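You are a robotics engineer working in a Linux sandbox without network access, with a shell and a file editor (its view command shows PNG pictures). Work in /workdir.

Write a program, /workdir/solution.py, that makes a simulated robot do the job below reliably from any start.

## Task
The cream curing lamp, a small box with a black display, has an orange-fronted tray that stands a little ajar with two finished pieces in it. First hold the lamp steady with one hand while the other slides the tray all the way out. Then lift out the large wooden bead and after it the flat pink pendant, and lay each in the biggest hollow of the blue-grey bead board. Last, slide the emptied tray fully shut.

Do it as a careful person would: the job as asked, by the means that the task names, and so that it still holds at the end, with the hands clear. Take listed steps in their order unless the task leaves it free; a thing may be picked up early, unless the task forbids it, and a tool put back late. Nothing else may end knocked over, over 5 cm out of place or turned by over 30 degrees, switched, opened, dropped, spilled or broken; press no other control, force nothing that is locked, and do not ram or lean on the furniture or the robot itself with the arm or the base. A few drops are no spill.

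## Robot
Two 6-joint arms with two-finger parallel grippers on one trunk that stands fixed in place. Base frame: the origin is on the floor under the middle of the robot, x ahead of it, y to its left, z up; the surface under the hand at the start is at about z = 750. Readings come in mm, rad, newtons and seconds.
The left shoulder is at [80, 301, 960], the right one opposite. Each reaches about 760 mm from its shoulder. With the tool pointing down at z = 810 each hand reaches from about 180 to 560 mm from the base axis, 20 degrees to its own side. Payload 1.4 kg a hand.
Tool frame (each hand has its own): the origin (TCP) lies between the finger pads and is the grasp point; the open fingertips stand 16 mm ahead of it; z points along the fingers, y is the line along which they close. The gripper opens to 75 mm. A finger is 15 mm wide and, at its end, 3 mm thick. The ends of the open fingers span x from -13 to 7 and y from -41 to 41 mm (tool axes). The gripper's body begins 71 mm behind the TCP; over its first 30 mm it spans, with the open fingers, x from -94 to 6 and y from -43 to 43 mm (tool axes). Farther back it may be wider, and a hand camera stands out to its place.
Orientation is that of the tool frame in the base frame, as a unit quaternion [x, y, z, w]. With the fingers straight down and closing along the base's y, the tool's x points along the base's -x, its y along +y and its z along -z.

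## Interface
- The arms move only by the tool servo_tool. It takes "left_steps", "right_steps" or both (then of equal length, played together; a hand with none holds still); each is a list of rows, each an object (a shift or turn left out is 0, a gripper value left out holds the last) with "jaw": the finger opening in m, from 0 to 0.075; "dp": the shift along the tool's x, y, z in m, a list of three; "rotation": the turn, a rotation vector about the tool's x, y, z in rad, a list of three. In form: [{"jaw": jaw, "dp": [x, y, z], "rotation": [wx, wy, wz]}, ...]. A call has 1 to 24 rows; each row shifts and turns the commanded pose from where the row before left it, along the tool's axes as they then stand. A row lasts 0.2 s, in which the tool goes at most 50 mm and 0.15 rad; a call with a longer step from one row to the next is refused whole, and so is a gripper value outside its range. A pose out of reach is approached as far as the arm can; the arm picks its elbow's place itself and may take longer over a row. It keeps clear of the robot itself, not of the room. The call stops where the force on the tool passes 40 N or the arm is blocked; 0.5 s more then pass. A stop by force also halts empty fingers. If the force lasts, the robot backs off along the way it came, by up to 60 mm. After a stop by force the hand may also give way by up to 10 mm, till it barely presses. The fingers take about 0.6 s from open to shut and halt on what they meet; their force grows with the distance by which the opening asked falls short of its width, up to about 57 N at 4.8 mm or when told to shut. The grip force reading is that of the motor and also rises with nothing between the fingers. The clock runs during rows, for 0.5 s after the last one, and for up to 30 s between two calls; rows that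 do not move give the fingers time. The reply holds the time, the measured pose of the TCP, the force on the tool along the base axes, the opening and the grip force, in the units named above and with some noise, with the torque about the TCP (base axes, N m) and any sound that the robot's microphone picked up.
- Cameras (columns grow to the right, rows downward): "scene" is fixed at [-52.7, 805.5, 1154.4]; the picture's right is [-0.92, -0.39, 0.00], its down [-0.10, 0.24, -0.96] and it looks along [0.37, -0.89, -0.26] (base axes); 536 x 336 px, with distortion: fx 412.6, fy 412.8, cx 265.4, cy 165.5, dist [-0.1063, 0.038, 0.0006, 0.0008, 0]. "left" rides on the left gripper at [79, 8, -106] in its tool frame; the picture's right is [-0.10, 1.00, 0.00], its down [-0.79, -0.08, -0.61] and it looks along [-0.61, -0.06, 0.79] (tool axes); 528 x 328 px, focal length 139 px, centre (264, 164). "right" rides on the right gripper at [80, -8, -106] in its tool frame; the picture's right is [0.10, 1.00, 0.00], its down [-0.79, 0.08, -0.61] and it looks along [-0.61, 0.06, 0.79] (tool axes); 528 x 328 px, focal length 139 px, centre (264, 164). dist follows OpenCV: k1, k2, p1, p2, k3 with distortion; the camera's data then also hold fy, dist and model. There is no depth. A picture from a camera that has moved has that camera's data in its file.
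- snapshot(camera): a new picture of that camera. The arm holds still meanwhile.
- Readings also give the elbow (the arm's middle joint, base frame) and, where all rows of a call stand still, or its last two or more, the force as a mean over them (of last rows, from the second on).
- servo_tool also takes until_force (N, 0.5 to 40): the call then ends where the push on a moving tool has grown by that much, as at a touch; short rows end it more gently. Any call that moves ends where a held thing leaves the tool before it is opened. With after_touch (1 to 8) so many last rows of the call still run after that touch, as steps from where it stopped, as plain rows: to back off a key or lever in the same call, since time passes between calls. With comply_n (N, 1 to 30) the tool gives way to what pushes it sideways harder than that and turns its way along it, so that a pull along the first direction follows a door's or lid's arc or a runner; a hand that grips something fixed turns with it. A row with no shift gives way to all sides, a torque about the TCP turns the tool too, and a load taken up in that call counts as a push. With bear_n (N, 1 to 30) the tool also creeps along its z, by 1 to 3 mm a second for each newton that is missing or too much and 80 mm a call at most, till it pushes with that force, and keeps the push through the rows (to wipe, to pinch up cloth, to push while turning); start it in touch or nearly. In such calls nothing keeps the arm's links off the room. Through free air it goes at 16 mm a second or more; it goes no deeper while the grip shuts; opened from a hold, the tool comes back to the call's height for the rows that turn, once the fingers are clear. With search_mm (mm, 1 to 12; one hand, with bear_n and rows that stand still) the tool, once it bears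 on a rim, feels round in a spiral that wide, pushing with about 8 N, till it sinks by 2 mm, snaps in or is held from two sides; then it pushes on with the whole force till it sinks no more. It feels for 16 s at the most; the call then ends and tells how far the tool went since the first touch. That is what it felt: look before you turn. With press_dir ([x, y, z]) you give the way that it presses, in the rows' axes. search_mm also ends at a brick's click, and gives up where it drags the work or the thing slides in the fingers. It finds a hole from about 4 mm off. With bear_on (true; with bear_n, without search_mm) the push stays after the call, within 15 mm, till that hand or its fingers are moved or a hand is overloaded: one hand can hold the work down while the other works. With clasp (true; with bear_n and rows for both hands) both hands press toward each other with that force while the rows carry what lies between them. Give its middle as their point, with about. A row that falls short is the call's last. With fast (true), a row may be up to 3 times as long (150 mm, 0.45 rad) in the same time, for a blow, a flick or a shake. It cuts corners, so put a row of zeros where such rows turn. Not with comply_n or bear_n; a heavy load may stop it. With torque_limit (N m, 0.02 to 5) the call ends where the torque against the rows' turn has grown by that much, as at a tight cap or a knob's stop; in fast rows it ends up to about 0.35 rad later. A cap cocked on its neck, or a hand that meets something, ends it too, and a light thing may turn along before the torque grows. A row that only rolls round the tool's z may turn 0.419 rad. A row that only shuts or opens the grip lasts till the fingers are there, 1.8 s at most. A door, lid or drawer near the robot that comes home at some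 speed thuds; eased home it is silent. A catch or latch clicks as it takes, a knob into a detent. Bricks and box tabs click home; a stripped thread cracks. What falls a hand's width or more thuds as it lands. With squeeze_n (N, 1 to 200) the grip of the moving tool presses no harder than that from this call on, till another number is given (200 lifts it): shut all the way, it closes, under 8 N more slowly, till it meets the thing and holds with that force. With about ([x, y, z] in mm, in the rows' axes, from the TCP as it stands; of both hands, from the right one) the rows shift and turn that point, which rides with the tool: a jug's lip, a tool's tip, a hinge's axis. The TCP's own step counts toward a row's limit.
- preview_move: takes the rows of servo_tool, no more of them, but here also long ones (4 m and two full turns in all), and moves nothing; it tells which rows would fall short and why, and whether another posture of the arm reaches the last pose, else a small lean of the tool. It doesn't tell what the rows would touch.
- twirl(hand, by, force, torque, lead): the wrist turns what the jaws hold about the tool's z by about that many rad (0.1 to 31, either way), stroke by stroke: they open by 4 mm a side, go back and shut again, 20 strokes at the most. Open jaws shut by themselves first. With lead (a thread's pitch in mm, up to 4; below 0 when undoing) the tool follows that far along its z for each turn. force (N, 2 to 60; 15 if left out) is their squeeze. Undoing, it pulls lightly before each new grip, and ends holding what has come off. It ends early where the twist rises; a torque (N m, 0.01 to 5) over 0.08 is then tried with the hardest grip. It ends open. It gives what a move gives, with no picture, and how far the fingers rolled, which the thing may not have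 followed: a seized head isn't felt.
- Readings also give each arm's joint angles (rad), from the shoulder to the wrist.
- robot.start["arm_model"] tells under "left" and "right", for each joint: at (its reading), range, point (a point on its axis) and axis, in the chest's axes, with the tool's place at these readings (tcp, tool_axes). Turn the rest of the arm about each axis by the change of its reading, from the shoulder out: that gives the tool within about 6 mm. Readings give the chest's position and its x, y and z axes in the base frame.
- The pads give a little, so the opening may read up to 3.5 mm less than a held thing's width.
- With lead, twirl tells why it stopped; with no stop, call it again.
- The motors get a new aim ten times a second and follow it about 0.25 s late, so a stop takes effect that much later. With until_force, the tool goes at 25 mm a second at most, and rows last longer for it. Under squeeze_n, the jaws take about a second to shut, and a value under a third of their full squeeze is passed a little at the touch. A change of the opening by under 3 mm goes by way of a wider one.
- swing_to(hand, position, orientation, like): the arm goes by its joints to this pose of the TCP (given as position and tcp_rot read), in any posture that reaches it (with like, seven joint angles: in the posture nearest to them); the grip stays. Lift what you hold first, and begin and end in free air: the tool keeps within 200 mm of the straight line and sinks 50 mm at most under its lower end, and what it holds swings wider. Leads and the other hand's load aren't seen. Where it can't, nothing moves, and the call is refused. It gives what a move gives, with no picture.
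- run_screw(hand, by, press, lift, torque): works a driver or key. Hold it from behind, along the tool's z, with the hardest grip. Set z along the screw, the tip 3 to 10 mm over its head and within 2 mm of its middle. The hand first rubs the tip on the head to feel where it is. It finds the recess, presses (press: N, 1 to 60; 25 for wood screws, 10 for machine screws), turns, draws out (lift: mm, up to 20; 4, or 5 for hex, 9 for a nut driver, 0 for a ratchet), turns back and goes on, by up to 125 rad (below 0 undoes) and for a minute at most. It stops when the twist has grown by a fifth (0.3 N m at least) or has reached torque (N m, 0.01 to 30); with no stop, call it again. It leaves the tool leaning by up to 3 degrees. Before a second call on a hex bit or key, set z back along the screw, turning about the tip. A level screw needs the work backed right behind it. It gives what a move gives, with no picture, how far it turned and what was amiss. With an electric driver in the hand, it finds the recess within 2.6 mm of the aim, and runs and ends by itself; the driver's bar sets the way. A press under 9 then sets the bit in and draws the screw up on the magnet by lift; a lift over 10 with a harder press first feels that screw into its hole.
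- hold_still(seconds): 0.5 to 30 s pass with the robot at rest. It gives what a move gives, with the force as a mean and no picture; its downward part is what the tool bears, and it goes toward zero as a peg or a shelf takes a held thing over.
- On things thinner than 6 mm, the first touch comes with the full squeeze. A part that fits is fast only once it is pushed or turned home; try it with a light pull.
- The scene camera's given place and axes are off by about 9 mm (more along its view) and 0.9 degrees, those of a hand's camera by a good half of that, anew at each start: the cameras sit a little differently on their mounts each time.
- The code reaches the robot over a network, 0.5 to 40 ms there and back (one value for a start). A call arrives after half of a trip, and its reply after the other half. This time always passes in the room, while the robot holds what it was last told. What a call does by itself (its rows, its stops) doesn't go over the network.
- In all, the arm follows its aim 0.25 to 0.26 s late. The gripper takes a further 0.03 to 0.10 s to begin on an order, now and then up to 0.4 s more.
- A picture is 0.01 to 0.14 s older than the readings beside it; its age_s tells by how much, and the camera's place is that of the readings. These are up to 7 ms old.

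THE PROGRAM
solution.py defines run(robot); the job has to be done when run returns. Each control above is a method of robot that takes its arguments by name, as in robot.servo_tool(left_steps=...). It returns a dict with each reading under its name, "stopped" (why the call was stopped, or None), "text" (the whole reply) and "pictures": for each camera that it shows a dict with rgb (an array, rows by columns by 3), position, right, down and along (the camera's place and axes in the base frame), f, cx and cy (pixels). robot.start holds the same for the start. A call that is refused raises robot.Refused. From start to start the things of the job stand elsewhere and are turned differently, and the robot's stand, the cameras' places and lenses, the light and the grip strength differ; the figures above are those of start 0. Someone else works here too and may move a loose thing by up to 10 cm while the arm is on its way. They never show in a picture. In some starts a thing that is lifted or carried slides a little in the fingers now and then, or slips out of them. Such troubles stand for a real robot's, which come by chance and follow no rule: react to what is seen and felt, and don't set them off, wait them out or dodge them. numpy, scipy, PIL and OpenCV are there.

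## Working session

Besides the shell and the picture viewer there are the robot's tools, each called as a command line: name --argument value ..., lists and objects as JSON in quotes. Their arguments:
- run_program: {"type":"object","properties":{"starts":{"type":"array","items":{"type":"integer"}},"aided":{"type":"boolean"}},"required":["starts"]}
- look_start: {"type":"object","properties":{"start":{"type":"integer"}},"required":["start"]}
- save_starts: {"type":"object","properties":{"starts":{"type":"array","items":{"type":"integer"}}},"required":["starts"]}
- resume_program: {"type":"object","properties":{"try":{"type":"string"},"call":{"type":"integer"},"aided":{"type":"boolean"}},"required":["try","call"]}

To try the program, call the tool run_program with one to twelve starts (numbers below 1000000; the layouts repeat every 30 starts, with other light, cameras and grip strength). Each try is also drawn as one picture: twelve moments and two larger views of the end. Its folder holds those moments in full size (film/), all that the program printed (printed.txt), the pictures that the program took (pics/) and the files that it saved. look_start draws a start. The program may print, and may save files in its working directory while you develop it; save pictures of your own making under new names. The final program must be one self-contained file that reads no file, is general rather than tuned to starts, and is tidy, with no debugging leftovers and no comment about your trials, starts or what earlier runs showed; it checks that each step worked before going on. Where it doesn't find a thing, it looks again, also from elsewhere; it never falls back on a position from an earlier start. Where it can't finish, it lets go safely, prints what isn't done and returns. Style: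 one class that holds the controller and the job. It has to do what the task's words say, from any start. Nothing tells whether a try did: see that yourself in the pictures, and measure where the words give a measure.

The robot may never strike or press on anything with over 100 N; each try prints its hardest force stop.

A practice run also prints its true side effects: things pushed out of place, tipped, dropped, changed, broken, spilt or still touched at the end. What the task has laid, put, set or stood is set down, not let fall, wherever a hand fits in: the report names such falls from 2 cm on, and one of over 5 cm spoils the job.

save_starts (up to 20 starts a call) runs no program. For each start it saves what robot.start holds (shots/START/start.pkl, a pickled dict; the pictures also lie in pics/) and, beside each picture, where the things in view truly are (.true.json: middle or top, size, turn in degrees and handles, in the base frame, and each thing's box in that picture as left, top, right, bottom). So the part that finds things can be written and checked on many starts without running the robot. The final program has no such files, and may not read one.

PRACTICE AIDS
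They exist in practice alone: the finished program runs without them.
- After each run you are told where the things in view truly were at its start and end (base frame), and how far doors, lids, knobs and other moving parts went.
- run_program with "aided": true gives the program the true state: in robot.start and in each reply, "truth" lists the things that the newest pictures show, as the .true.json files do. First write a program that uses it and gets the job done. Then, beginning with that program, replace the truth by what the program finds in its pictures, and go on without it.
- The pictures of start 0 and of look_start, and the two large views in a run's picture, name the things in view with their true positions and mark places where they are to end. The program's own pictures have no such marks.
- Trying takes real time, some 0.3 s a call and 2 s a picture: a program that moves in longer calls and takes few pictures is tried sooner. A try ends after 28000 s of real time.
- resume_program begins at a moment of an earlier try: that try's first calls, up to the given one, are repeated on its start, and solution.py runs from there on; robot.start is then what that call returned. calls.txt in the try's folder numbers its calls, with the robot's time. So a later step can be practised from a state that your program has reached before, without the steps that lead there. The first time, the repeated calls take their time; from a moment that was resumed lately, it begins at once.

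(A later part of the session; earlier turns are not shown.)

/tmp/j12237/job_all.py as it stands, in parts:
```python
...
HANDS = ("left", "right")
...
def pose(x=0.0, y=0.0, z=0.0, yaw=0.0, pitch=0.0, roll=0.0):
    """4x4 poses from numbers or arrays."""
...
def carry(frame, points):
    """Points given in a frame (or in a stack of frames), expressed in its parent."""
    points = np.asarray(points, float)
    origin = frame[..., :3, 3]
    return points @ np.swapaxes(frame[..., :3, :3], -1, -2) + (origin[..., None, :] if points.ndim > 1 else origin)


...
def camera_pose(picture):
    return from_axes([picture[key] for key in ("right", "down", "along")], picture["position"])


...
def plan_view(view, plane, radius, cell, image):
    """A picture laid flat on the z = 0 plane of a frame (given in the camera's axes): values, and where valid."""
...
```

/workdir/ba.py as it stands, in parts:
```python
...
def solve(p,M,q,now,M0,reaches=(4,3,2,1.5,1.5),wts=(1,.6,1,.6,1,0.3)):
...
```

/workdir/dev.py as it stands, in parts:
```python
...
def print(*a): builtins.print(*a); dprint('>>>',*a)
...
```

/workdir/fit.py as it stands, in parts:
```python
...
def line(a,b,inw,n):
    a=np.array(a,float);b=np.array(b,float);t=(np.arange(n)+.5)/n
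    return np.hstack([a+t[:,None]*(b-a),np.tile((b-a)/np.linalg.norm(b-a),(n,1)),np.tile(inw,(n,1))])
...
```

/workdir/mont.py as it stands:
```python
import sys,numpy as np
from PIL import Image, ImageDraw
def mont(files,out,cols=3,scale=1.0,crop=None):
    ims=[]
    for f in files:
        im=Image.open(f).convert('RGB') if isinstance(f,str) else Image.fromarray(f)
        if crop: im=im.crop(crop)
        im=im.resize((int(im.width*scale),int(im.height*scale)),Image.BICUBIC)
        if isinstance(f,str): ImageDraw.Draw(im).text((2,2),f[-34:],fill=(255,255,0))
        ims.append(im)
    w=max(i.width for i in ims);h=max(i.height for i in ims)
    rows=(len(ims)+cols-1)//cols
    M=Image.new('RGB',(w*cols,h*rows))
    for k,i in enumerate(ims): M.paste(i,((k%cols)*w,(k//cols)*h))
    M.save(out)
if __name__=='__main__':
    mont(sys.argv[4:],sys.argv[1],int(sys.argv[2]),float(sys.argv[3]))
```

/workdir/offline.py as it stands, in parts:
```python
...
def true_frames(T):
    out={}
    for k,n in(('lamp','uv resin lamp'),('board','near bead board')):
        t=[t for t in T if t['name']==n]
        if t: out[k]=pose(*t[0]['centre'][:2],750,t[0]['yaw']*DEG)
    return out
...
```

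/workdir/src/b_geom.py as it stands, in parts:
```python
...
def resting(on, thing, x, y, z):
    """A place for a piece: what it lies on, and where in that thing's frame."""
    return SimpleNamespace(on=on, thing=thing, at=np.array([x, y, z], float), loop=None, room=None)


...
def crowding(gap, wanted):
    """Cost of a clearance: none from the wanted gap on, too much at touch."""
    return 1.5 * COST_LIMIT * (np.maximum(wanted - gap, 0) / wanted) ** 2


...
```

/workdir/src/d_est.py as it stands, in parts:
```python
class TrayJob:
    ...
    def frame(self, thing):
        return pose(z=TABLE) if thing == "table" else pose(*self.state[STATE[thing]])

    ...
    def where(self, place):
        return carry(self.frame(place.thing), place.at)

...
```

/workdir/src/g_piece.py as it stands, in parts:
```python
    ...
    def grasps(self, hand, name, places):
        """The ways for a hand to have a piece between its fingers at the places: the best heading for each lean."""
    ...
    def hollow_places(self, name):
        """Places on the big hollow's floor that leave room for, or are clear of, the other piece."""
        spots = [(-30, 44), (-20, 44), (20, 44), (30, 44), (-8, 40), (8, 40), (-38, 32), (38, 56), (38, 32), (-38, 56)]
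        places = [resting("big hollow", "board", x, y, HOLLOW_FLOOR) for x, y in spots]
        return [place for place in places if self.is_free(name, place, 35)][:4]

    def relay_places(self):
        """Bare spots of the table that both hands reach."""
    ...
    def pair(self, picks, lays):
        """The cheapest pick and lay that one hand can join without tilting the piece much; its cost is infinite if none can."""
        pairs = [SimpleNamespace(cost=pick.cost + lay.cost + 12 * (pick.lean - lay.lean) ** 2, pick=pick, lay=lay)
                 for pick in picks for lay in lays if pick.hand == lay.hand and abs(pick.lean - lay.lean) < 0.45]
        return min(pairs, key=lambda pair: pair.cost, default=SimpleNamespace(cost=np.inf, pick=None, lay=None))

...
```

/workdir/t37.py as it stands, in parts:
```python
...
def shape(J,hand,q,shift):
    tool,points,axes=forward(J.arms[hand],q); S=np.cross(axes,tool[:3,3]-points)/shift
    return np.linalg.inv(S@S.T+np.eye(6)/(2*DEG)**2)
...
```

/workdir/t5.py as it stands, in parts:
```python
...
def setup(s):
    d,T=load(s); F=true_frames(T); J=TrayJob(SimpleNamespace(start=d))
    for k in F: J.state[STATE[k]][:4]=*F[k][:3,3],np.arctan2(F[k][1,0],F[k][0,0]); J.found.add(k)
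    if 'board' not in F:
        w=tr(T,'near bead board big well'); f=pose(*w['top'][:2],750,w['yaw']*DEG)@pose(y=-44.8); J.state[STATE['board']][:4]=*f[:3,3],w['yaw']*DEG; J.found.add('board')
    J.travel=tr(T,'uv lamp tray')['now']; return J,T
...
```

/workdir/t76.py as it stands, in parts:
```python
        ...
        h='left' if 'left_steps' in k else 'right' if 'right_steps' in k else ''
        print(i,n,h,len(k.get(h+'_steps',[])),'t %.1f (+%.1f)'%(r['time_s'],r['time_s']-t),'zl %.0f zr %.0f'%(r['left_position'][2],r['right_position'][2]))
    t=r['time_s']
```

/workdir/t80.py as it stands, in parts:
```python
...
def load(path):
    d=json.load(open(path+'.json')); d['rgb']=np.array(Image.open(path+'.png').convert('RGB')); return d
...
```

View /tmp/m.png

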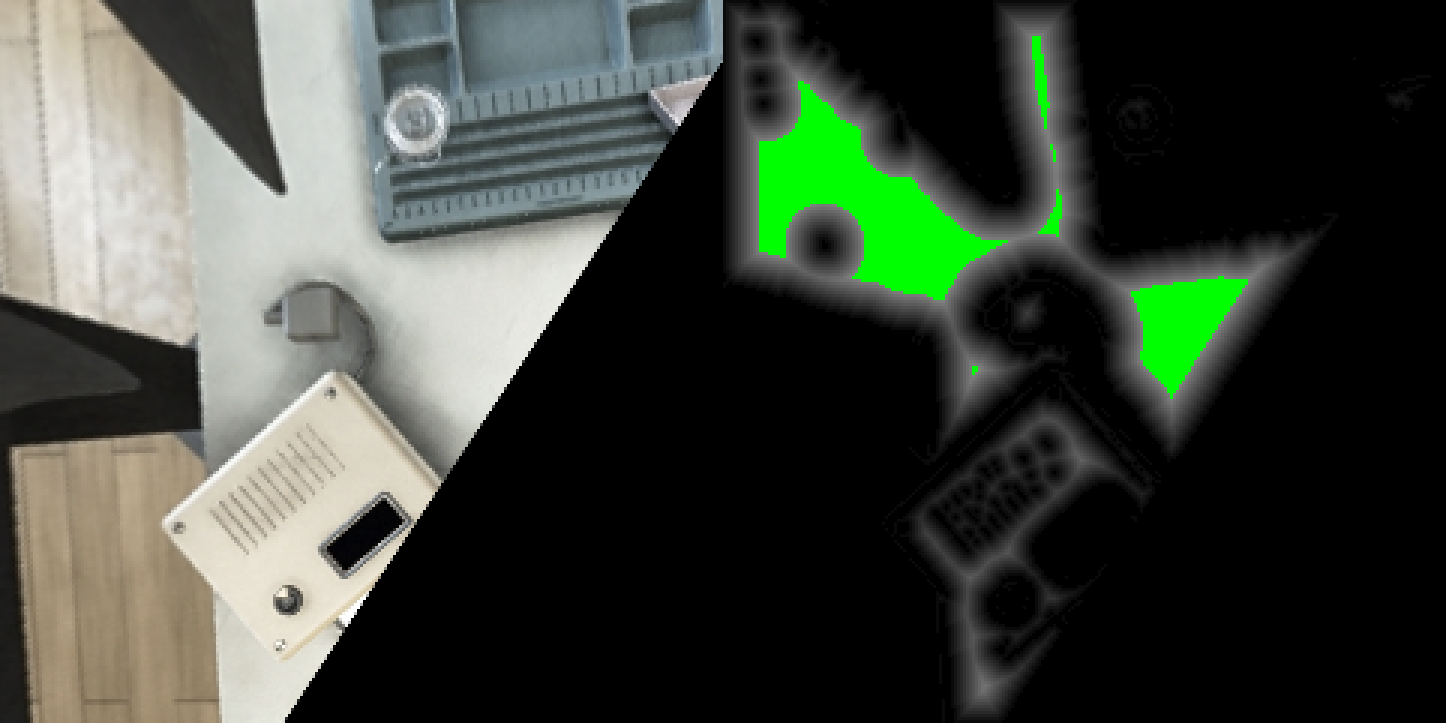

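```bash
cd /workdir; ls shots | tr '\n' ' '; echo; ls shots/0 shots/0/pics; python3 -c "
import json
d=json.load(open('shots/0/pics/000_scene.true.json'))
print(type(d))
for t in (d if isinstance(d,list) else d.get('things',d)): print(t if not isinstance(t,dict) else {k:v for k,v in t.items() if k!='box'})
" | cut -c1-220 | head -30; cat runs/063_start345/printed.txt; ls runs/063_start345/pics/*.png | xargs -n1 basename | tr '\n' ' '; cat t63.py; cat t71.py
```

```text
0 1 10 11 12 13 14 15 16 17 18 19 2 20 21 22 23 24 25 26 27 28 29 3 35 4 5 57 6 65 7 8 87 9 
shots/0:
pics
start.pkl

shots/0/pics:
000_left.json
000_left.png
000_left.true.json
000_right.json
000_right.png
000_right.true.json
000_scene.json
000_scene.png
000_scene.true.json
<class 'dict'>
{'name': 'uv resin lamp', 'centre': [414.0, 198.0, 790.0], 'size': [152.0, 121.0, 80.0], 'yaw': -105.0, 'tilt': 0, 'foot_top_z': [750.0, 829.0]}
{'name': 'uv lamp tray', 'centre': [374.0, 209.0, 768.0], 'handles': [[319.0, 224.0, 784.0]], 'moves': 'slides', 'axis': [-0.96, 0.27, 0.0], 'now': 20.0, 'shut_open': [0.0, 95.0]}
{'name': 'large wooden bead', 'centre': [379.0, 230.0, 771.0], 'size': [19.0, 19.0, 14.0], 'yaw': -106.0, 'tilt': 0, 'foot_top_z': [764.0, 778.0]}
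{'name': 'near bead board big well', 'top': [577.0, -124.0, 754.0], 'size': [109.0, 62.0], 'yaw': -109.0}
{'name': 'resin pendant', 'centre': [375.0, 193.0, 766.0], 'size': [27.0, 33.0, 4.0], 'yaw': -106.0, 'tilt': 0, 'foot_top_z': [764.0, 768.0]}
{'name': 'uv lamp start key', 'centre': [375.0, 167.0, 829.0], 'handles': [[375.0, 167.0, 831.0]], 'moves': 'slides', 'axis': [0.0, 0.0, -1.0], 'now': -0.0, 'shut_open': [0.0, 2.0]}
{'name': 'uv resin lamp plug', 'centre': [488.0, 317.0, 771.0], 'size': [36.0, 40.0, 43.0], 'yaw': -94.0, 'tilt': 8, 'foot_top_z': [747.0, 795.0]}
{'name': 'uv resin lamp cord', 'centre': [481.0, 290.0, 763.0], 'corners': [[481.0, 211.0, 768.0], [467.0, 340.0, 764.0], [445.0, 332.0, 773.0], [481.0, 211.0, 768.0]], 'top_z': 778.0}
{'name': 'white triangle scoop', 'centre': [526.0, -6.0, 770.0], 'size': [66.0, 76.0, 11.0], 'yaw': 97.0, 'tilt': 0, 'foot_top_z': [765.0, 776.0]}
{'name': 'near bead board', 'centre': [535.0, -109.0, 757.0], 'size': [270.0, 187.0, 15.0], 'yaw': -109.0, 'tilt': 0, 'foot_top_z': [750.0, 765.0]}
{'name': 'resin pendant', 'centre': [563.0, 354.0, 752.0], 'size': [27.0, 33.0, 4.0], 'yaw': -60.0, 'tilt': 0, 'foot_top_z': [750.0, 754.0]}
{'name': 'clear elastic spool', 'centre': [485.0, -196.0, 770.0], 'size': [47.0, 46.0, 10.0], 'yaw': -110.0, 'tilt': 0, 'foot_top_z': [765.0, 774.0]}
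{'name': 'metal bangle', 'centre': [575.0, 260.0, 753.0], 'size': [77.0, 77.0, 8.0], 'yaw': -90.0, 'tilt': 0, 'foot_top_z': [749.0, 757.0]}
{'name': 'resin pendant', 'centre': [573.0, 389.0, 752.0], 'size': [27.0, 33.0, 4.0], 'yaw': -85.0, 'tilt': 0, 'foot_top_z': [750.0, 754.0]}
Trouble: the board is not to be seen where it was.
Trouble: the board is not to be seen where it was.
Trouble: the board is not to be seen where it was.
Trouble: the board is not to be seen where it was.
Trouble: the board is not to be seen where it was.
Trouble: the board is not to be seen where it was.
Trouble: the board is not to be seen where it was.
Trouble: the board is not to be seen where it was.
Trouble: the board is not to be seen where it was.
Trouble: the board is not to be seen where it was.
Trouble: the board is not to be seen where it was.
Not done: lay the pendant in the big hollow; shut the tray; see that the bead still lies in the big hollow; see that the pendant still lies in the big hollow.
000_left.png 000_right.png 000_scene.png 008_right.png 012_right.png 017_left.png 020_left.png 026_right.png 032_left.png 034_left.png 050_left.png 053_left.png 056_left.png 059_right.png 063_left.png 066_left.png 082_left.png 086_left.png 105_right.png 109_left.png 113_left.png 117_left.png 119_right.png 124_left.png 126_left.png 142_left.png 152_left.png 158_right.png 161_right.png 171_right.png 174_right.png 175_right.png 176_scene.png 177_left.png 186_left.png 189_right.png 191_right.png 192_right.png 193_scene.png 194_left.png 203_left.png 206_right.png 208_right.png 209_right.png 210_scene.png 211_left.png 219_left.png 223_right.png 225_right.png 226_right.png 227_scene.png 228_left.png 236_left.png 240_right.png 242_right.png 243_right.png 244_scene.png 245_left.png 253_left.png 257_right.png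 259_right.png 260_right.png 261_scene.png 262_left.png 270_left.png 274_right.png 276_right.png 277_right.png 278_scene.png 279_left.png 287_left.png 291_right.png 293_right.png 294_right.png 295_scene.png 296_left.png 305_left.png 310_right.png 312_right.png 313_right.png 314_scene.png 315_left.png 323_left.png 326_right.png 329_right.png 330_right.png 331_scene.png 332_left.png 340_left.png 343_right.png 346_right.png 347_right.png 348_scene.png 349_left.png 357_left.png 363_right.png from offline import *
from t5 import setup
for st in map(int,sys.argv[1:]):
    J,T=setup(st); J.travel=95.
    J.pieces={'bead':resting('tray','lamp',-22,-117,14),'pendant':resting('tray','lamp',15,-115,14)}; J.pieces['pendant'].loop=np.pi/2
    def relay_places():
        P=[resting('table','table',x,y,0) for x,y in((420,0),(470,-30),(380,-50))]
        for p in P: p.room=lambda pts:np.full(pts.shape[:-1],70.)
        return P
    J.relay_places=relay_places
    S=[]; J.say=lambda *a:S.append(a)
    out='%2d'%st
    for name in PIECES:
        t=time.time(); pick,relay=J.plan_carry(name); t=time.time()-t
        hc=J.plan_hold(OTHER[pick.hand],J.grasp(pick.place,pick.yaw,pick.lean)[None])[1]
        out+=' | %s %-5s %-5s total %4.1f pick %4.1f lean %4.1f hold %5.1f cpu %.0f'%(name[0],pick.hand,'relay' if relay else '',S[-1][2],pick.cost,pick.lean,hc,t)
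        J.pieces[name]=resting('big hollow','board',30,44,4)
    print(out,flush=True)
from offline import *
from t5 import setup
for st in map(int,sys.argv[1:]):
    J,T=setup(st); J.travel=95.
    J.pieces={'bead':resting('big hollow','board',30,44,4),'pendant':resting('tray','lamp',15,-115,14)}; J.pieces['pendant'].loop=np.pi/2
    def relay_places():
        P=[resting('table','table',x,y,0) for x,y in((420,0),(470,-30),(380,-50))]
        for p in P: p.room=lambda pts:np.full(pts.shape[:-1],70.)
        return P
    J.relay_places=relay_places
    S=[]; J.say=lambda *a:S.append(a)
    name='pendant'
    pick,relay=J.plan_carry(name)
    g=J.grasp(pick.place,pick.yaw,pick.lean,36); eye=(g@J.mounts[pick.hand])[:3,3]
    disc=J.where(pick.place)+circle(0,0,0.6*PIECES[name].radius,PIECES[name].middle,8)[:,:3]; lamp=J.frame('lamp')
    v=behind_box(local(lamp,disc),local(lamp,eye),slid(PANEL,95)+[[-1],[1]]).any()
    hc=J.plan_hold(OTHER[pick.hand],J.grasp(pick.place,pick.yaw,pick.lean)[None])[1]
    print('%2d %-5s %-5s total %4.1f pick %4.1f lean %4.1f hold %5.1f veiled %d hidden %d eye'%(st,pick.hand,'relay' if relay else '',S[-1][2],pick.cost,pick.lean,hc,v,J.hidden(J.where(pick.place)+[0,0,4],eye)),local(lamp,eye).round(),flush=True)
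```

View /workdir/runs/063_start345/film.png

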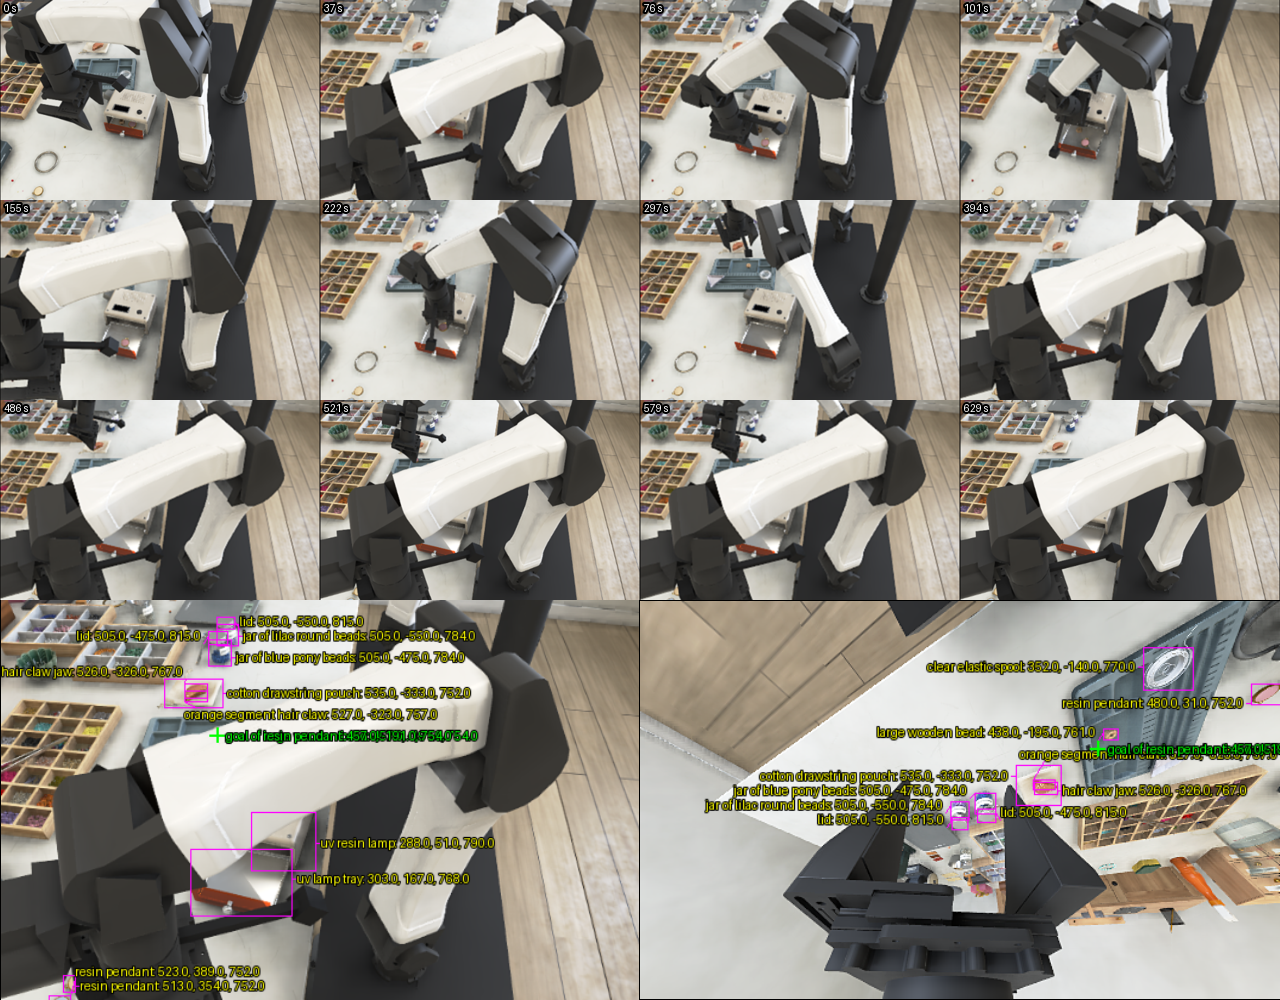

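```bash
cd /workdir; P=runs/063_start345/pics; python3 mont.py /tmp/m.png 3 1.0 $P/171_right.png $P/174_right.png $P/175_right.png $P/176_scene.png $P/177_left.png $P/186_left.png $P/189_right.png $P/191_right.png $P/192_right.png $P/082_left.png $P/086_left.png $P/105_right.png; cat offline.py; cat mk.sh final.sh m1.py
```

```text
import sys,pickle,glob,os,time,json
import numpy as np, cv2
from types import SimpleNamespace
from mont import mont
np.set_printoptions(suppress=True,precision=1,linewidth=220)
src=''.join(open(f).read() for f in sorted(glob.glob('/workdir/src/[a-y]_*.py')))
os.makedirs(f'/tmp/j{os.getpid()}',exist_ok=True); open(f'/tmp/j{os.getpid()}/job_all.py','w').write(src); sys.path.insert(0,f'/tmp/j{os.getpid()}')
from job_all import *
import job_all
def tr(T,n): return [t for t in T if t['name']==n][0]
def true_frames(T):
    out={}
    for k,n in(('lamp','uv resin lamp'),('board','near bead board')):
        t=[t for t in T if t['name']==n]
        if t: out[k]=pose(*t[0]['centre'][:2],750,t[0]['yaw']*DEG)
    return out
def err(J,k,F):
    v=J.state[STATE[k]]; return np.r_[v[:3]-F[k][:3,3],wrap(v[3]-np.arctan2(F[k][1,0],F[k][0,0]))/DEG,v[4:]/DEG]
def draw(view,fits,s=2):
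    im=view.picture['rgb'].copy(); im[view.free<.5]=(im[view.free<.5]*.6+[60,0,0]).astype(np.uint8)
    im=cv2.resize(im,None,fx=s,fy=s,interpolation=cv2.INTER_CUBIC)
    for thing,f in fits:
        eye=local(f.frame,(0,0,0)); O=[o for _,o,_ in (lamp_outline if thing=='lamp' else board_outline)(eye,True)]
        if f.travel is not None: O.append(panel_outline(eye,f.travel))
        for x in (project(view.picture,carry(f.frame,np.vstack(O)[:,:3]))+.5)*s:
            if abs(x).max()<5000: cv2.circle(im,(int(x[0]),int(x[1])),1,(0,255,0),-1)
    return im
def replay(run):
    log=pickle.load(open(f'/workdir/runs/{run}/log.pkl','rb'))
    J=TrayJob(SimpleNamespace(start=log[0][2]))
    for i,(n,k,r) in enumerate(log):
        J.read(r)
        for c,p in r.get('pictures',{}).items(): yield J,i,J.make_view(c,p),r
def entries(run):
    """yield J,i,kind,args,reply,last view with the logged filter state"""
    log=pickle.load(open(f'/workdir/runs/{run}/log.pkl','rb'))
    J=TrayJob(SimpleNamespace(start=log[0][2])); last=None; J.truth=[]
    for i,(n,k,r) in enumerate(log):
        if n in('state','note','piece'):
            J.state=r['state'].copy(); J.travel=r['travel']; J.covariance=r['cov'].copy(); J.found=set(r['found'])
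        else:
            J.read(r)
            for c,p in r.get('pictures',{}).items():
                st=J.state.copy(),J.covariance.copy(); last=J.make_view(c,p); J.state,J.covariance=st; J.truth=r.get('truth',[])
        yield J,i,n,k,r,last
cat src/[a-y]_*.py dev.py $1 > solution.py; python3 -m py_compile solution.py
cat src/[a-z]_*.py | grep -v '#DEV$' | python3 -c "
import sys,re
s=sys.stdin.read()
s=re.sub(r'\n\n\n+(    [#d])',r'\n\n\1',s)
s=re.sub(r'\n\n\n\n+','\n\n\n',s)
sys.stdout.write(s)" > solution.py
python3 -m py_compile solution.py && wc -l solution.py
def dev_main(J): J.run()
```

View /tmp/m.png

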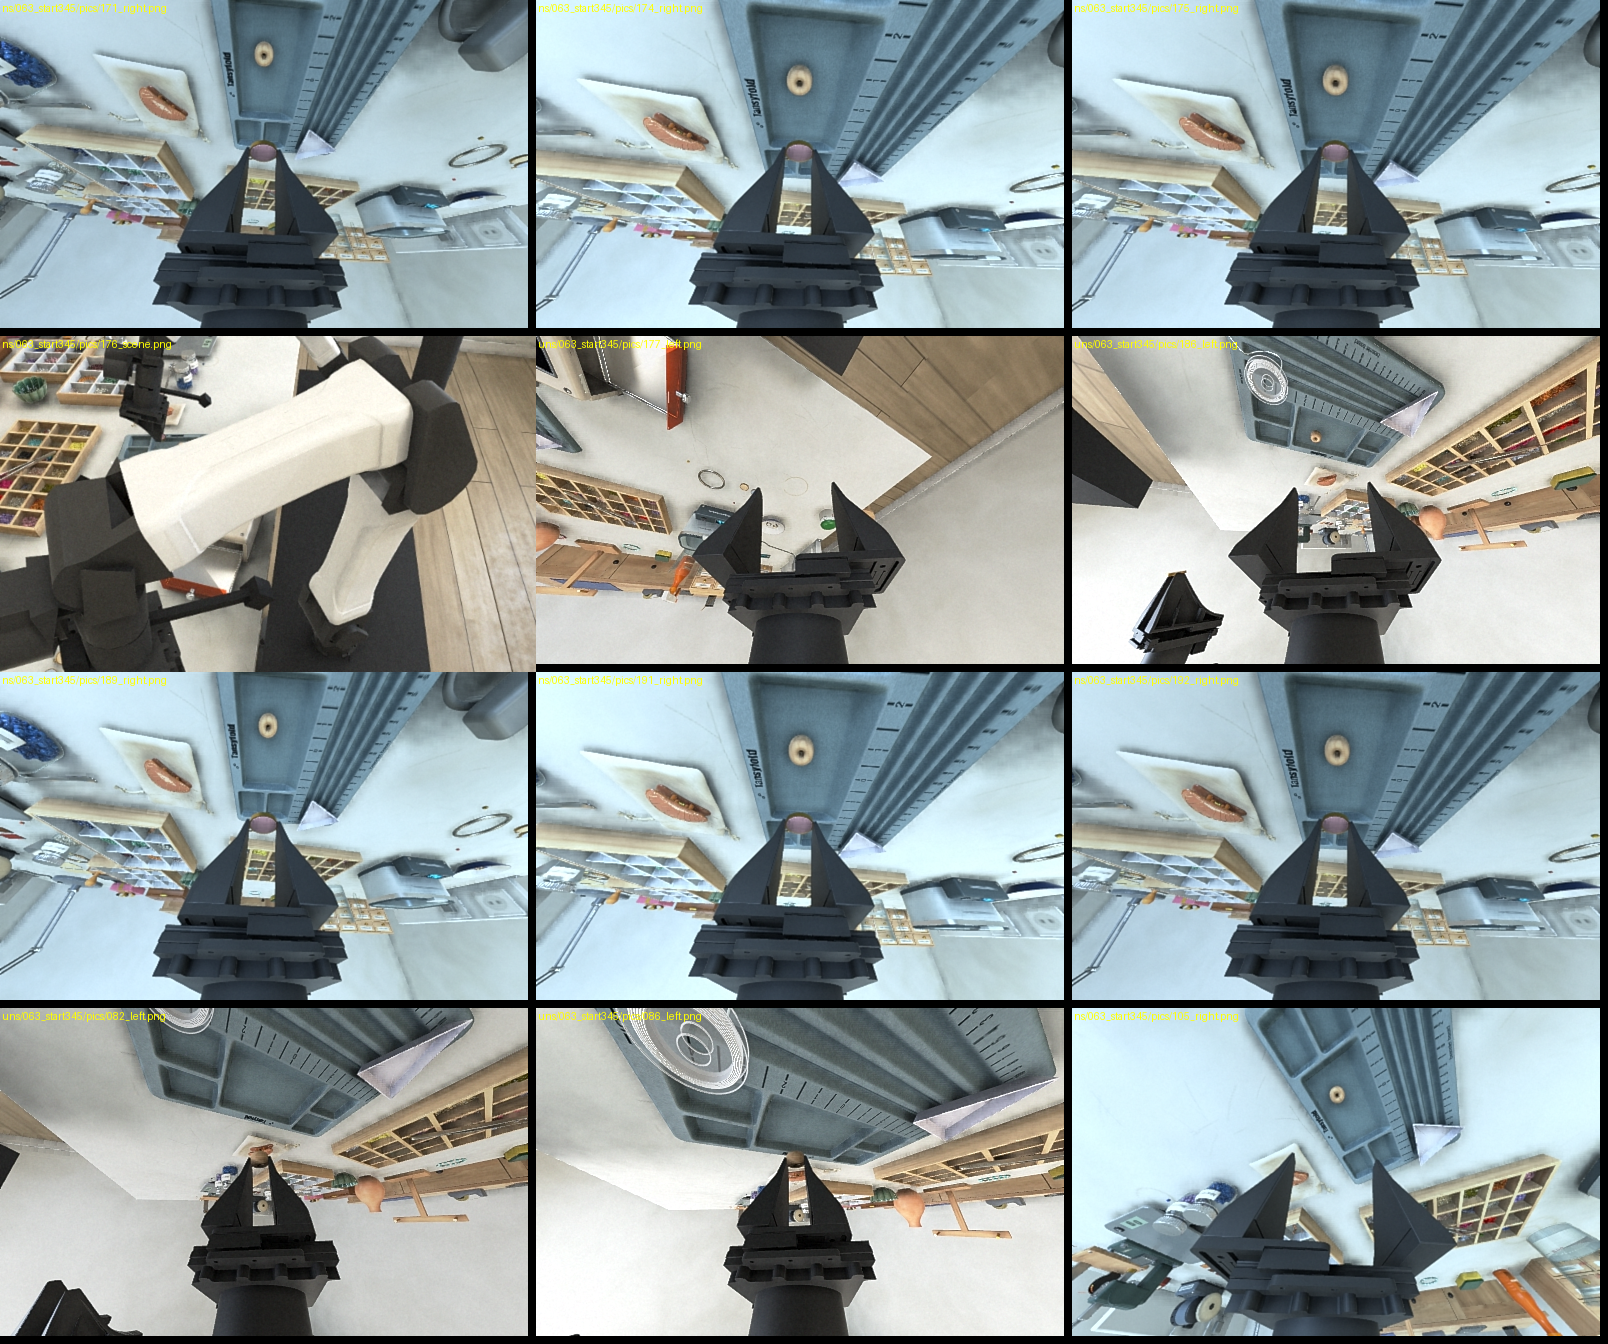

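```bash
cd /workdir; cat > t81.py <<'EOF'
from offline import *
ims=[]
for st in range(30):
    S=pickle.load(open(f'shots/{st}/start.pkl','rb'))
    T=[]
    for c in ('scene','left','right'):
        d=json.load(open(f'shots/{st}/pics/000_{c}.true.json')); T+=d['things'] if 'things' in d else list(d.values())[0]
    F=true_frames(T)
    mid=np.array([400.,0,750]); R=390; cell=3
    acc=0;w=0
    for c in ('left','right'):
        p=S['pictures'][c]; view=SimpleNamespace(picture=p,free=np.ones(p['rgb'].shape[:2],np.float32))
        rgb,valid,grid=plan_view(view,np.linalg.solve(camera_pose(p),pose(*mid)),R,cell,p['rgb'].astype(np.float32))
        k=valid/(1+(np.linalg.norm(grid[...,:2]+mid[:2]-np.array(p['position'][:2]),axis=-1)/100)**8)
        acc=acc+rgb*k[...,None]; w=w+k
    im=(acc/(w[...,None]+1e-12)).astype(np.uint8).copy()
    def px(P): return ((P[...,:2]-mid[:2]+R)/cell).round().astype(np.int32)
    for k,(a,b) in (('lamp',(75,60)),('board',(135,93.5))):
        if k in F: cv2.polylines(im,[px(carry(F[k],np.array([[-a,-b,0],[a,-b,0],[a,b,0],[-a,b,0]])))],True,(0,255,0),1)
    for x in (200,250,300): cv2.line(im,tuple(px(np.array([x,-390.])).tolist()),tuple(px(np.array([x,390.])).tolist()),(255,0,0),1)
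    cv2.putText(im,str(st),(150,20),0,0.6,(255,255,0),2)
    ims.append(im[:,30:200])
mont(ims,'/tmp/m.png',10,1.1)
EOF
python3 t81.py
```

```text
(no output)
```

View /tmp/m.png

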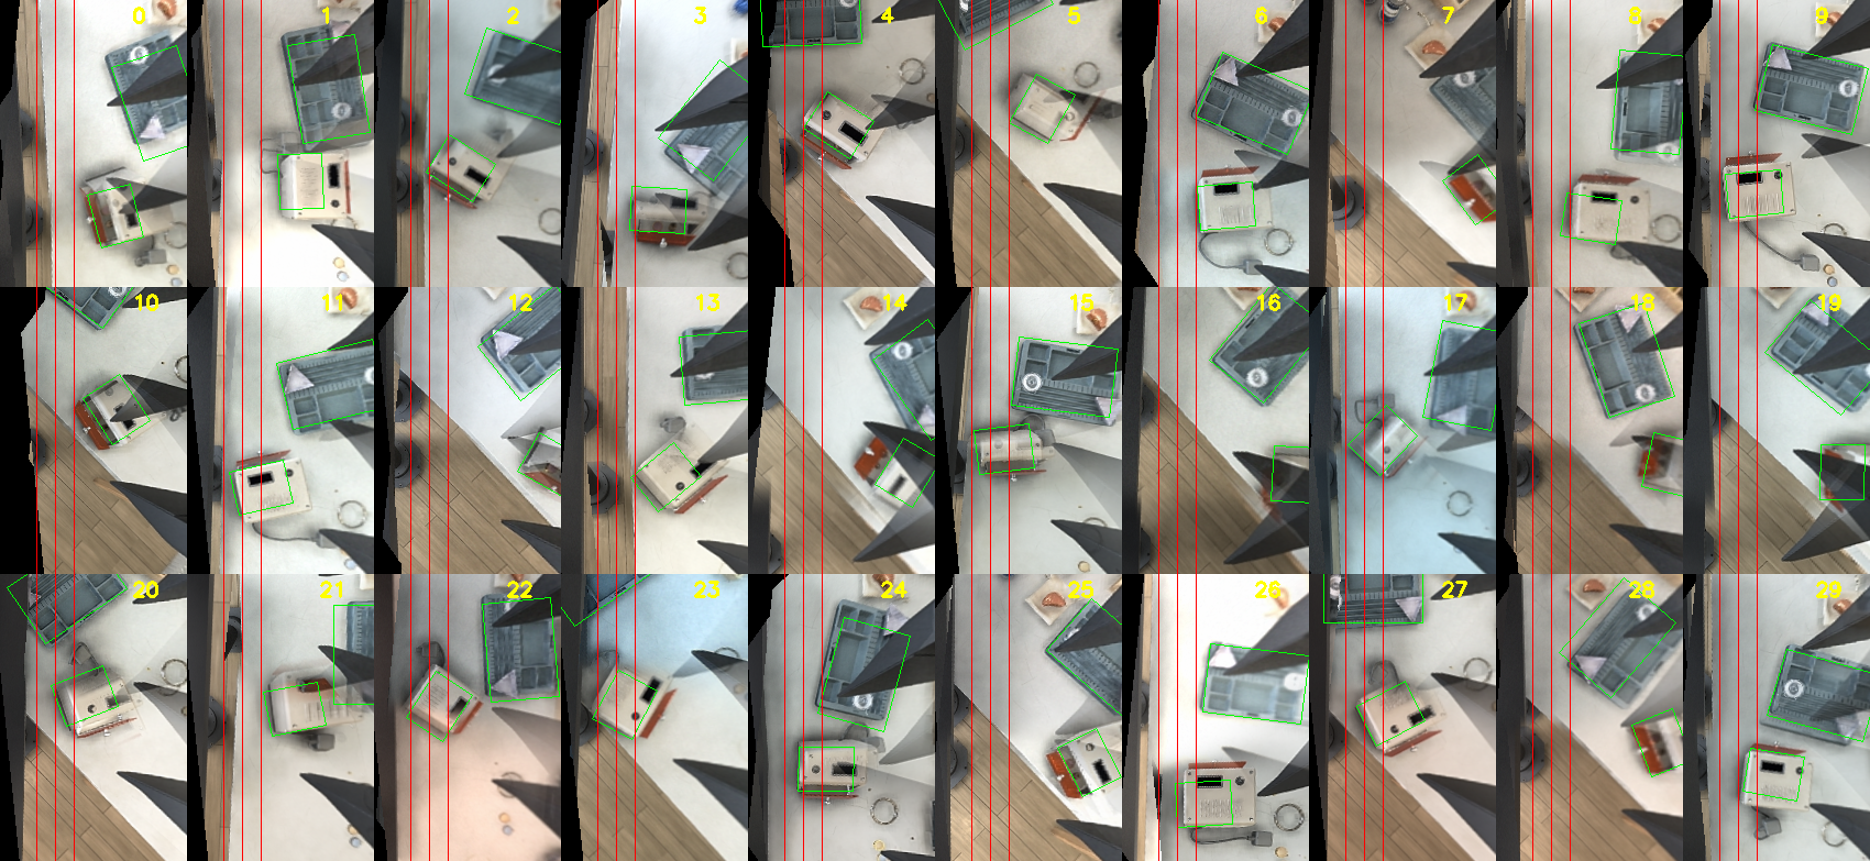

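```bash
cd /workdir; grep -H "^.*carry" runs/0[3-6]*/dev.txt | grep -v "\[\]" | awk -F'[/:]' '{print $2, $4}' | cut -c1-110 | sort -t t -k3 | tail -70; cat t5.py | head -30
```

```text
034_start109 [317 t381] carry left 9.0 8.4 0.5 [380. -40.   0.]
043_start12 [194 t262] carry left 1.6 0.9 0.3 [400. -30.   0.]
043_start12 [300 t429] carry left 1.8 1.1 0.2 [440.  10.   0.]
043_start12 [70 t98] carry left 0.8 0.4 0.2 [420.   0.   0.]
035_start151 [107 t163] carry left 4.6 4.0 0.1 [310. -80.   0.]
035_start153 [67 t87] carry left 3.3 2.3 -0.0 [300.  40.   0.]
035_start157 [205 t274] carry left 2.9 0.8 0.3 [430.  20.   0.]
035_start157 [246 t330] carry left 3.2 1.1 0.3 [340.  50.   0.]
035_start157 [75 t116] carry left 0.8 0.3 0.1 [310.  10.   0.]
035_start162 [217 t278] carry left 1.5 0.9 0.3 [420. -20.   0.]
035_start162 [96 t137] carry left 0.6 0.2 0.2 [400. -50.   0.]
030_start25 [132 t177] carry left 1.9 0.8 0.3 [360. -30.   0.]
037_start300 [148 t192] carry left 1.7 0.9 0.3 [360.  30.   0.]
052_start302 [147 t202] carry left 4.9 3.8 0.6 [ 270. -120.    0.]
050_start302 [182 t228] carry left 2.3 1.3 0.4 [510.   0.   0.]
050_start302 [226 t287] carry left 4.1 2.7 0.5 [500.   0.   0.]
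052_start302 [247 t324] carry left 3.0 1.5 0.3 [510. -10.   0.]
050_start302 [64 t97] carry left 2.0 0.9 0.5 [510.   0.   0.]
052_start302 [65 t98] carry left 1.9 0.8 0.2 [500.  10.   0.]
050_start304 [62 t89] carry left 2.6 0.7 0.1 [460.  80.   0.]
052_start307 [193 t266] carry left 3.9 2.9 0.3 [400.  40.   0.]
052_start307 [82 t136] carry left 2.2 1.6 0.0 [400.  40.   0.]
050_start315 [146 t205] carry left 2.0 1.2 0.4 [460.  30.   0.]
050_start317 [137 t206] carry left 6.2 1.5 0.4 [510.  30.   0.]
050_start320 [173 t222] carry left 2.3 1.3 0.4 [510. -10.   0.]
050_start320 [64 t97] carry left 1.4 0.4 0.3 [500. -30.   0.]
051_start323 [136 t191] carry left 11.7 1.6 0.3 [ 420. -110.    0.]
051_start327 [175 t246] carry left 3.5 1.3 0.4 [500.   0.   0.]
052_start327 [176 t240] carry left 2.8 1.2 0.3 [500.   0.   0.]
050_start327 [179 t242] carry left 3.7 1.4 0.4 [480. -40.   0.]
051_start327 [221 t313] carry left 4.6 2.5 0.2 [490. -10.   0.]
052_start327 [66 t106] carry left 2.2 1.3 0.5 [470. -60.   0.]
050_start327 [68 t106] carry left 8.0 6.6 0.6 [490.   0.   0.]
051_start327 [68 t108] carry left 1.0 0.2 0.2 [490. -10.   0.]
from offline import *
from cam import load
np.set_printoptions(precision=2)
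def setup(s):
    d,T=load(s); F=true_frames(T); J=TrayJob(SimpleNamespace(start=d))
    for k in F: J.state[STATE[k]][:4]=*F[k][:3,3],np.arctan2(F[k][1,0],F[k][0,0]); J.found.add(k)
    if 'board' not in F:
        w=tr(T,'near bead board big well'); f=pose(*w['top'][:2],750,w['yaw']*DEG)@pose(y=-44.8); J.state[STATE['board']][:4]=*f[:3,3],w['yaw']*DEG; J.found.add('board')
    J.travel=tr(T,'uv lamp tray')['now']; return J,T
if __name__=='__main__':
  for s in map(int,sys.argv[1:]):
    J,T=setup(s); t=time.time()
    try:
        p=J.plan_opening(); o='%.1f %s'%(p.cost,p.puller[0])
    except RuntimeError as e: o=str(e)
    J.travel=95; S=[]; J.say=lambda *a:S.append('%.1f'%a[1])
    try: J.plan_shutting()
    except RuntimeError as e: S.append(str(e))
    J.pieces={'bead':resting('tray','lamp',-22,-117,14),'pendant':resting('tray','lamp',15,-115,14)}; J.pieces['pendant'].loop=np.pi/2
    line=f'{s} open {o} shut {S}'
    for name in PIECES:
        picks=[p for h in HANDS for p in J.grasps(h,name,[J.pieces[name]])]; lays=[p for h in HANDS for p in J.grasps(h,name,J.hollow_places(name))]
        d=J.pair(picks,lays)
        line+=f' | {name} '+' '.join('%.1f'%min(p.cost for p in L if p.hand==h) for L in (picks,lays) for h in HANDS)+(' => %s %.1f/%.1f %.1f/%.1f'%(d[0].hand[0],d[0].cost,d[0].lean,d[1].cost,d[1].lean) if d else ' RELAY')
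        J.pieces[name]=(d[1] if d else min(lays,key=lambda l:l.cost)).place
    print(line,'t%.1f'%(time.time()-t))
```

```bash
cd /workdir; grep -n "def crowding" -A6 src/b_geom.py; grep -n "^def " src/b_geom.py; cat cam.py | head -20; cat > t82.py <<'EOF'
from offline import *
from t5 import setup
np.set_printoptions(precision=0)
for st in map(int,sys.argv[1:]):
    J,T=setup(st); J.travel=95.
    J.pieces={'bead':resting('big hollow','board',30,44,4),'pendant':resting('tray','lamp',15,-115,14)}; J.pieces['pendant'].loop=np.pi/2
    obst=[]
    for t in T:
        if 'cord' in t['name']:
            c=np.array(t['corners'])[:,:2]
            for a,b in zip(c,c[1:]): obst+=[(*p,6) for p in np.linspace(a,b,12)]
        elif 'centre' in t and 'size' in t and not any(k in t['name'] for k in('bead board','resin lamp')) or 'plug' in t['name']:
            if t['foot_top_z'][0]<756: obst.append((*t['centre'][:2],max(t['size'][:2])/2+3))
    obst=np.array(obst or [(9999,9999,0)])
    def room(P): return (np.linalg.norm(P[...,None,:2]-obst[:,:2],axis=-1)-obst[:,2]).min(-1)
    corners=np.vstack([carry(J.frame(k),np.array([[-a,-b,0],[a,-b,0],[a,b,0],[-a,b,0]]))[:,:2] for k,(a,b) in(('lamp',(75,60)),('board',(135,93.5)))])
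    hull=cv2.convexHull(np.float32(np.r_[corners,corners+[300,0]]))
    def inside(P): return np.array([cv2.pointPolygonTest(hull,tuple(map(float,p[:2])),True) for p in P.reshape(-1,3)]).reshape(P.shape[:-1])
    out='%2d'%st
    for lim in (999,70,40):
        J.look_at=lambda *a:None; J.observe=lambda *a,**k:None
        J.table_room=lambda *a:(lambda P: np.minimum(room(P),lim+inside(P)) if P.ndim==2 else room(P))
        P=J.relay_places()
        name='pendant'
        if lim==999:
            picks=[p for h in HANDS for p in J.grasps(h,name,[J.pieces[name]])]; lays=[p for h in HANDS for p in J.grasps(h,name,J.hollow_places(name))]
            d=J.pair(picks,lays); out+=' direct %4.1f'%d.cost
        best=[]
        for spot in P:
            there=[g for h in HANDS for g in J.grasps(h,name,[spot])]; r=spot.room(J.where(spot)[None])[0]
            for h in HANDS:
                a=J.pair([p for p in picks if p.hand==h],there); b=J.pair(there,[l for l in lays if l.hand!=h])
                best.append((a.cost+b.cost+0.6*crowding(r,70),tuple(spot.at[:2]),inside(J.where(spot)[None])[0]))
        b=min(best,default=(99,(0,0),0))
        out+=' | n%d %4.1f (%3.0f %4.0f) in %4.0f'%(len(P),b[0],*b[1],b[2])
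    print(out,flush=True)
EOF
(python3 t82.py $(seq 0 14) > /tmp/a.txt 2>&1 &  python3 t82.py $(seq 15 29) > /tmp/b.txt 2>&1; wait); cat /tmp/a.txt /tmp/b.txt
```

```text
191:def crowding(gap, wanted):
192-    """Cost of a clearance: none from the wanted gap on, too much at touch."""
193-    return 1.5 * COST_LIMIT * (np.maximum(wanted - gap, 0) / wanted) ** 2
194-
195-
196-def arm_gap(spheres, others):
197-    """Least distance of an arm from the other in one or more postures; the robot keeps more room round the wrists."""
5:def pose(x=0.0, y=0.0, z=0.0, yaw=0.0, pitch=0.0, roll=0.0):
16:def from_axes(axes, origin):
22:def from_twist(twist):
26:def twist_between(a, b):
32:def carry(frame, points):
39:def local(frame, points):
43:def wrap(angle):
47:def within(area, x, y, grow=0.0):
51:def block(area, bottom, top):
55:def resting(on, thing, x, y, z):
60:def slid(box, travel):
64:def box_distance(points, box, rounding=0.0):
70:def behind_box(points, eye, box):
80:def arm_model(start, hand):
94:def forward(arm, q):
106:def inverse(arm, goal, q=None, margin=0.0):
125:def joint_lags(arm, q):
133:def joint_errors(arm, q):
140:def eased(steps):
159:def finger_points(jaw, count=16):
168:def arm_spheres(arm, q):
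177:def tool_pose(x, y, z, yaw, lean=0.0, tilt=0.0, point=TIP):
182:def raised(goal, height=TRANSIT):
187:def slant(goal):
191:def crowding(gap, wanted):
196:def arm_gap(spheres, others):
import numpy as np, pickle, json
from scipy.spatial.transform import Rotation as Rot
def proj(p,P):
    P=np.asarray(P,float)-p['position']
    x=P@p['right']; y=P@p['down']; z=P@p['along']
    x=x/z;y=y/z
    if 'dist' in p:
        k1,k2,p1,p2,k3=p['dist']; r2=x*x+y*y; g=1+k1*r2+k2*r2**2+k3*r2**3
        x,y=x*g+2*p1*x*y+p2*(r2+2*x*x), y*g+p1*(r2+2*y*y)+2*p2*x*y
    return np.stack([p['f']*x+p['cx'],p.get('fy',p['f'])*y+p['cy']],-1)
def load(s):
    d=pickle.load(open(f'/workdir/shots/{s}/start.pkl','rb'))
    T=[]
    for c in ['left','right','scene']:
        T+=json.load(open(f'/workdir/shots/{s}/pics/000_{c}.true.json'))['things']
    return d,T
import cv2
def pics(run):
    log=pickle.load(open(f'/workdir/runs/{run}/log.pkl','rb')); out=[]; last={}
    for n,k,r in log:
 0 direct  5.8 | n8  1.5 (300  -70) in  -75 | n8  1.5 (360   20) in    0 | n8  1.5 (400  -20) in   32
 1 direct  3.0 | n8  1.0 (250 -150) in -111 | n3  1.8 (340  -70) in  -15 | n2  2.8 (360 -110) in    2
 2 direct  1.1 | n8  1.2 (250 -150) in  -79 | n8  1.6 (300  -90) in  -10 | n8  1.8 (330  -80) in   21
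 3 direct  2.1 | n8  1.6 (300  -70) in  -86 | n8  1.6 (330   50) in    0 | n5  1.8 (360   60) in   31
 4 direct  1.3 | n8  1.5 (250 -170) in   57 | n8  1.5 (250 -170) in   57 | n8  1.5 (250 -170) in   57
 5 direct  1.1 | n8  3.3 (350   50) in  -72 | n7  3.5 (250 -150) in    4 | n4  3.6 (270 -170) in   31
 6 direct  1.0 | n8  1.0 (250 -150) in  -75 | n8  1.7 (490   50) in  186 | n7  1.7 (490   50) in  186
 7 direct  inf | n8  1.3 (300 -120) in -123 | n7  1.3 (450    0) in    5 | n4  1.6 (470    0) in   24
 8 direct  1.0 | n8  1.0 (350  -90) in  -23 | n8  1.1 (350  -40) in   -6 | n8  2.0 (490   60) in  160
 9 direct  1.0 | n8  1.0 (400  -20) in  140 | n8  1.0 (400  -20) in  140 | n8  1.0 (400  -20) in  140
10 direct  1.4 | n8  1.1 (250 -100) in  -63 | n8  1.2 (290 -160) in   -1 | n8  1.4 (320 -170) in   30
11 direct  1.0 | n8  0.9 (300 -100) in   -6 | n8  1.0 (300 -100) in   -6 | n8  1.0 (430   60) in  170
12 direct  inf | n8  1.1 (300 -120) in -110 | n8  1.2 (460    0) in    5 | n8  1.3 (480  -10) in   27
13 direct  inf | n8  1.3 (300 -120) in  -70 | n8  1.4 (480    0) in  139 | n8  1.4 (480    0) in  139
14 direct  2.3 | n8  2.7 (300 -120) in -140 | n4  3.0 (470  -70) in   29 | n3  3.0 (490  -50) in   49
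15 direct  1.0 | n8  1.2 (250 -150) in  -26 | n8  1.5 (250 -110) in   -9 | n8  1.5 (470   20) in  100
16 direct  3.9 | n8  1.0 (300 -120) in  -64 | n8  1.0 (400  -50) in    0 | n8  1.3 (430  -30) in   20
17 direct  1.2 | n8  1.7 (480   30) in   94 | n8  1.7 (480   30) in   94 | n7  1.7 (480   30) in   94
18 direct  1.6 | n8  1.0 (300 -120) in  -76 | n4  3.7 (360  -70) in  -35 | n2  4.7 (510  -30) in   91
19 direct  2.1 | n8  0.8 (300 -120) in  -55 | n8  0.8 (380  -70) in    3 | n6  0.9 (420  -40) in   30
20 direct  0.9 | n8  1.2 (250   90) in  -73 | n8  1.6 (480  -40) in   64 | n8  2.3 (500  -20) in   44
21 direct  3.1 | n8  6.6 (300  120) in  -76 | n8 10.5 (310   80) in  -36 | n2 13.4 (540   30) in   20
22 direct  0.5 | n8  1.4 (290  160) in  -95 | n8  2.1 (510   60) in    5 | n7  1.8 (500  -10) in   75
23 direct  2.9 | n8  2.7 (390 -140) in  199 | n8  2.7 (390 -140) in  199 | n8  2.7 (390 -140) in  199
24 direct  1.4 | n8  1.0 (250 -150) in  -65 | n8  1.7 (250   20) in   -9 | n8  2.3 (270   30) in   14
25 direct  5.6 | n8  1.5 (300 -120) in -109 | n8  1.5 (420  -30) in    1 | n7  1.6 (450    0) in   27
26 direct  1.0 | n8  1.1 (250  -50) in  -52 | n8  1.2 (320   20) in   34 | n8  1.3 (430   40) in  145
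27 direct  0.9 | n8  1.4 (250  170) in  -99 | n8  1.6 (460  -60) in  137 | n8  1.6 (460  -60) in  137
28 direct  3.1 | n8  1.0 (300    0) in  -83 | n8  1.4 (380  -10) in  -12 | n8  1.8 (420  -10) in   20
29 direct  1.0 | n8  1.1 (300 -100) in  -46 | n8  1.6 (470   70) in  157 | n7  1.6 (470   70) in  157
```

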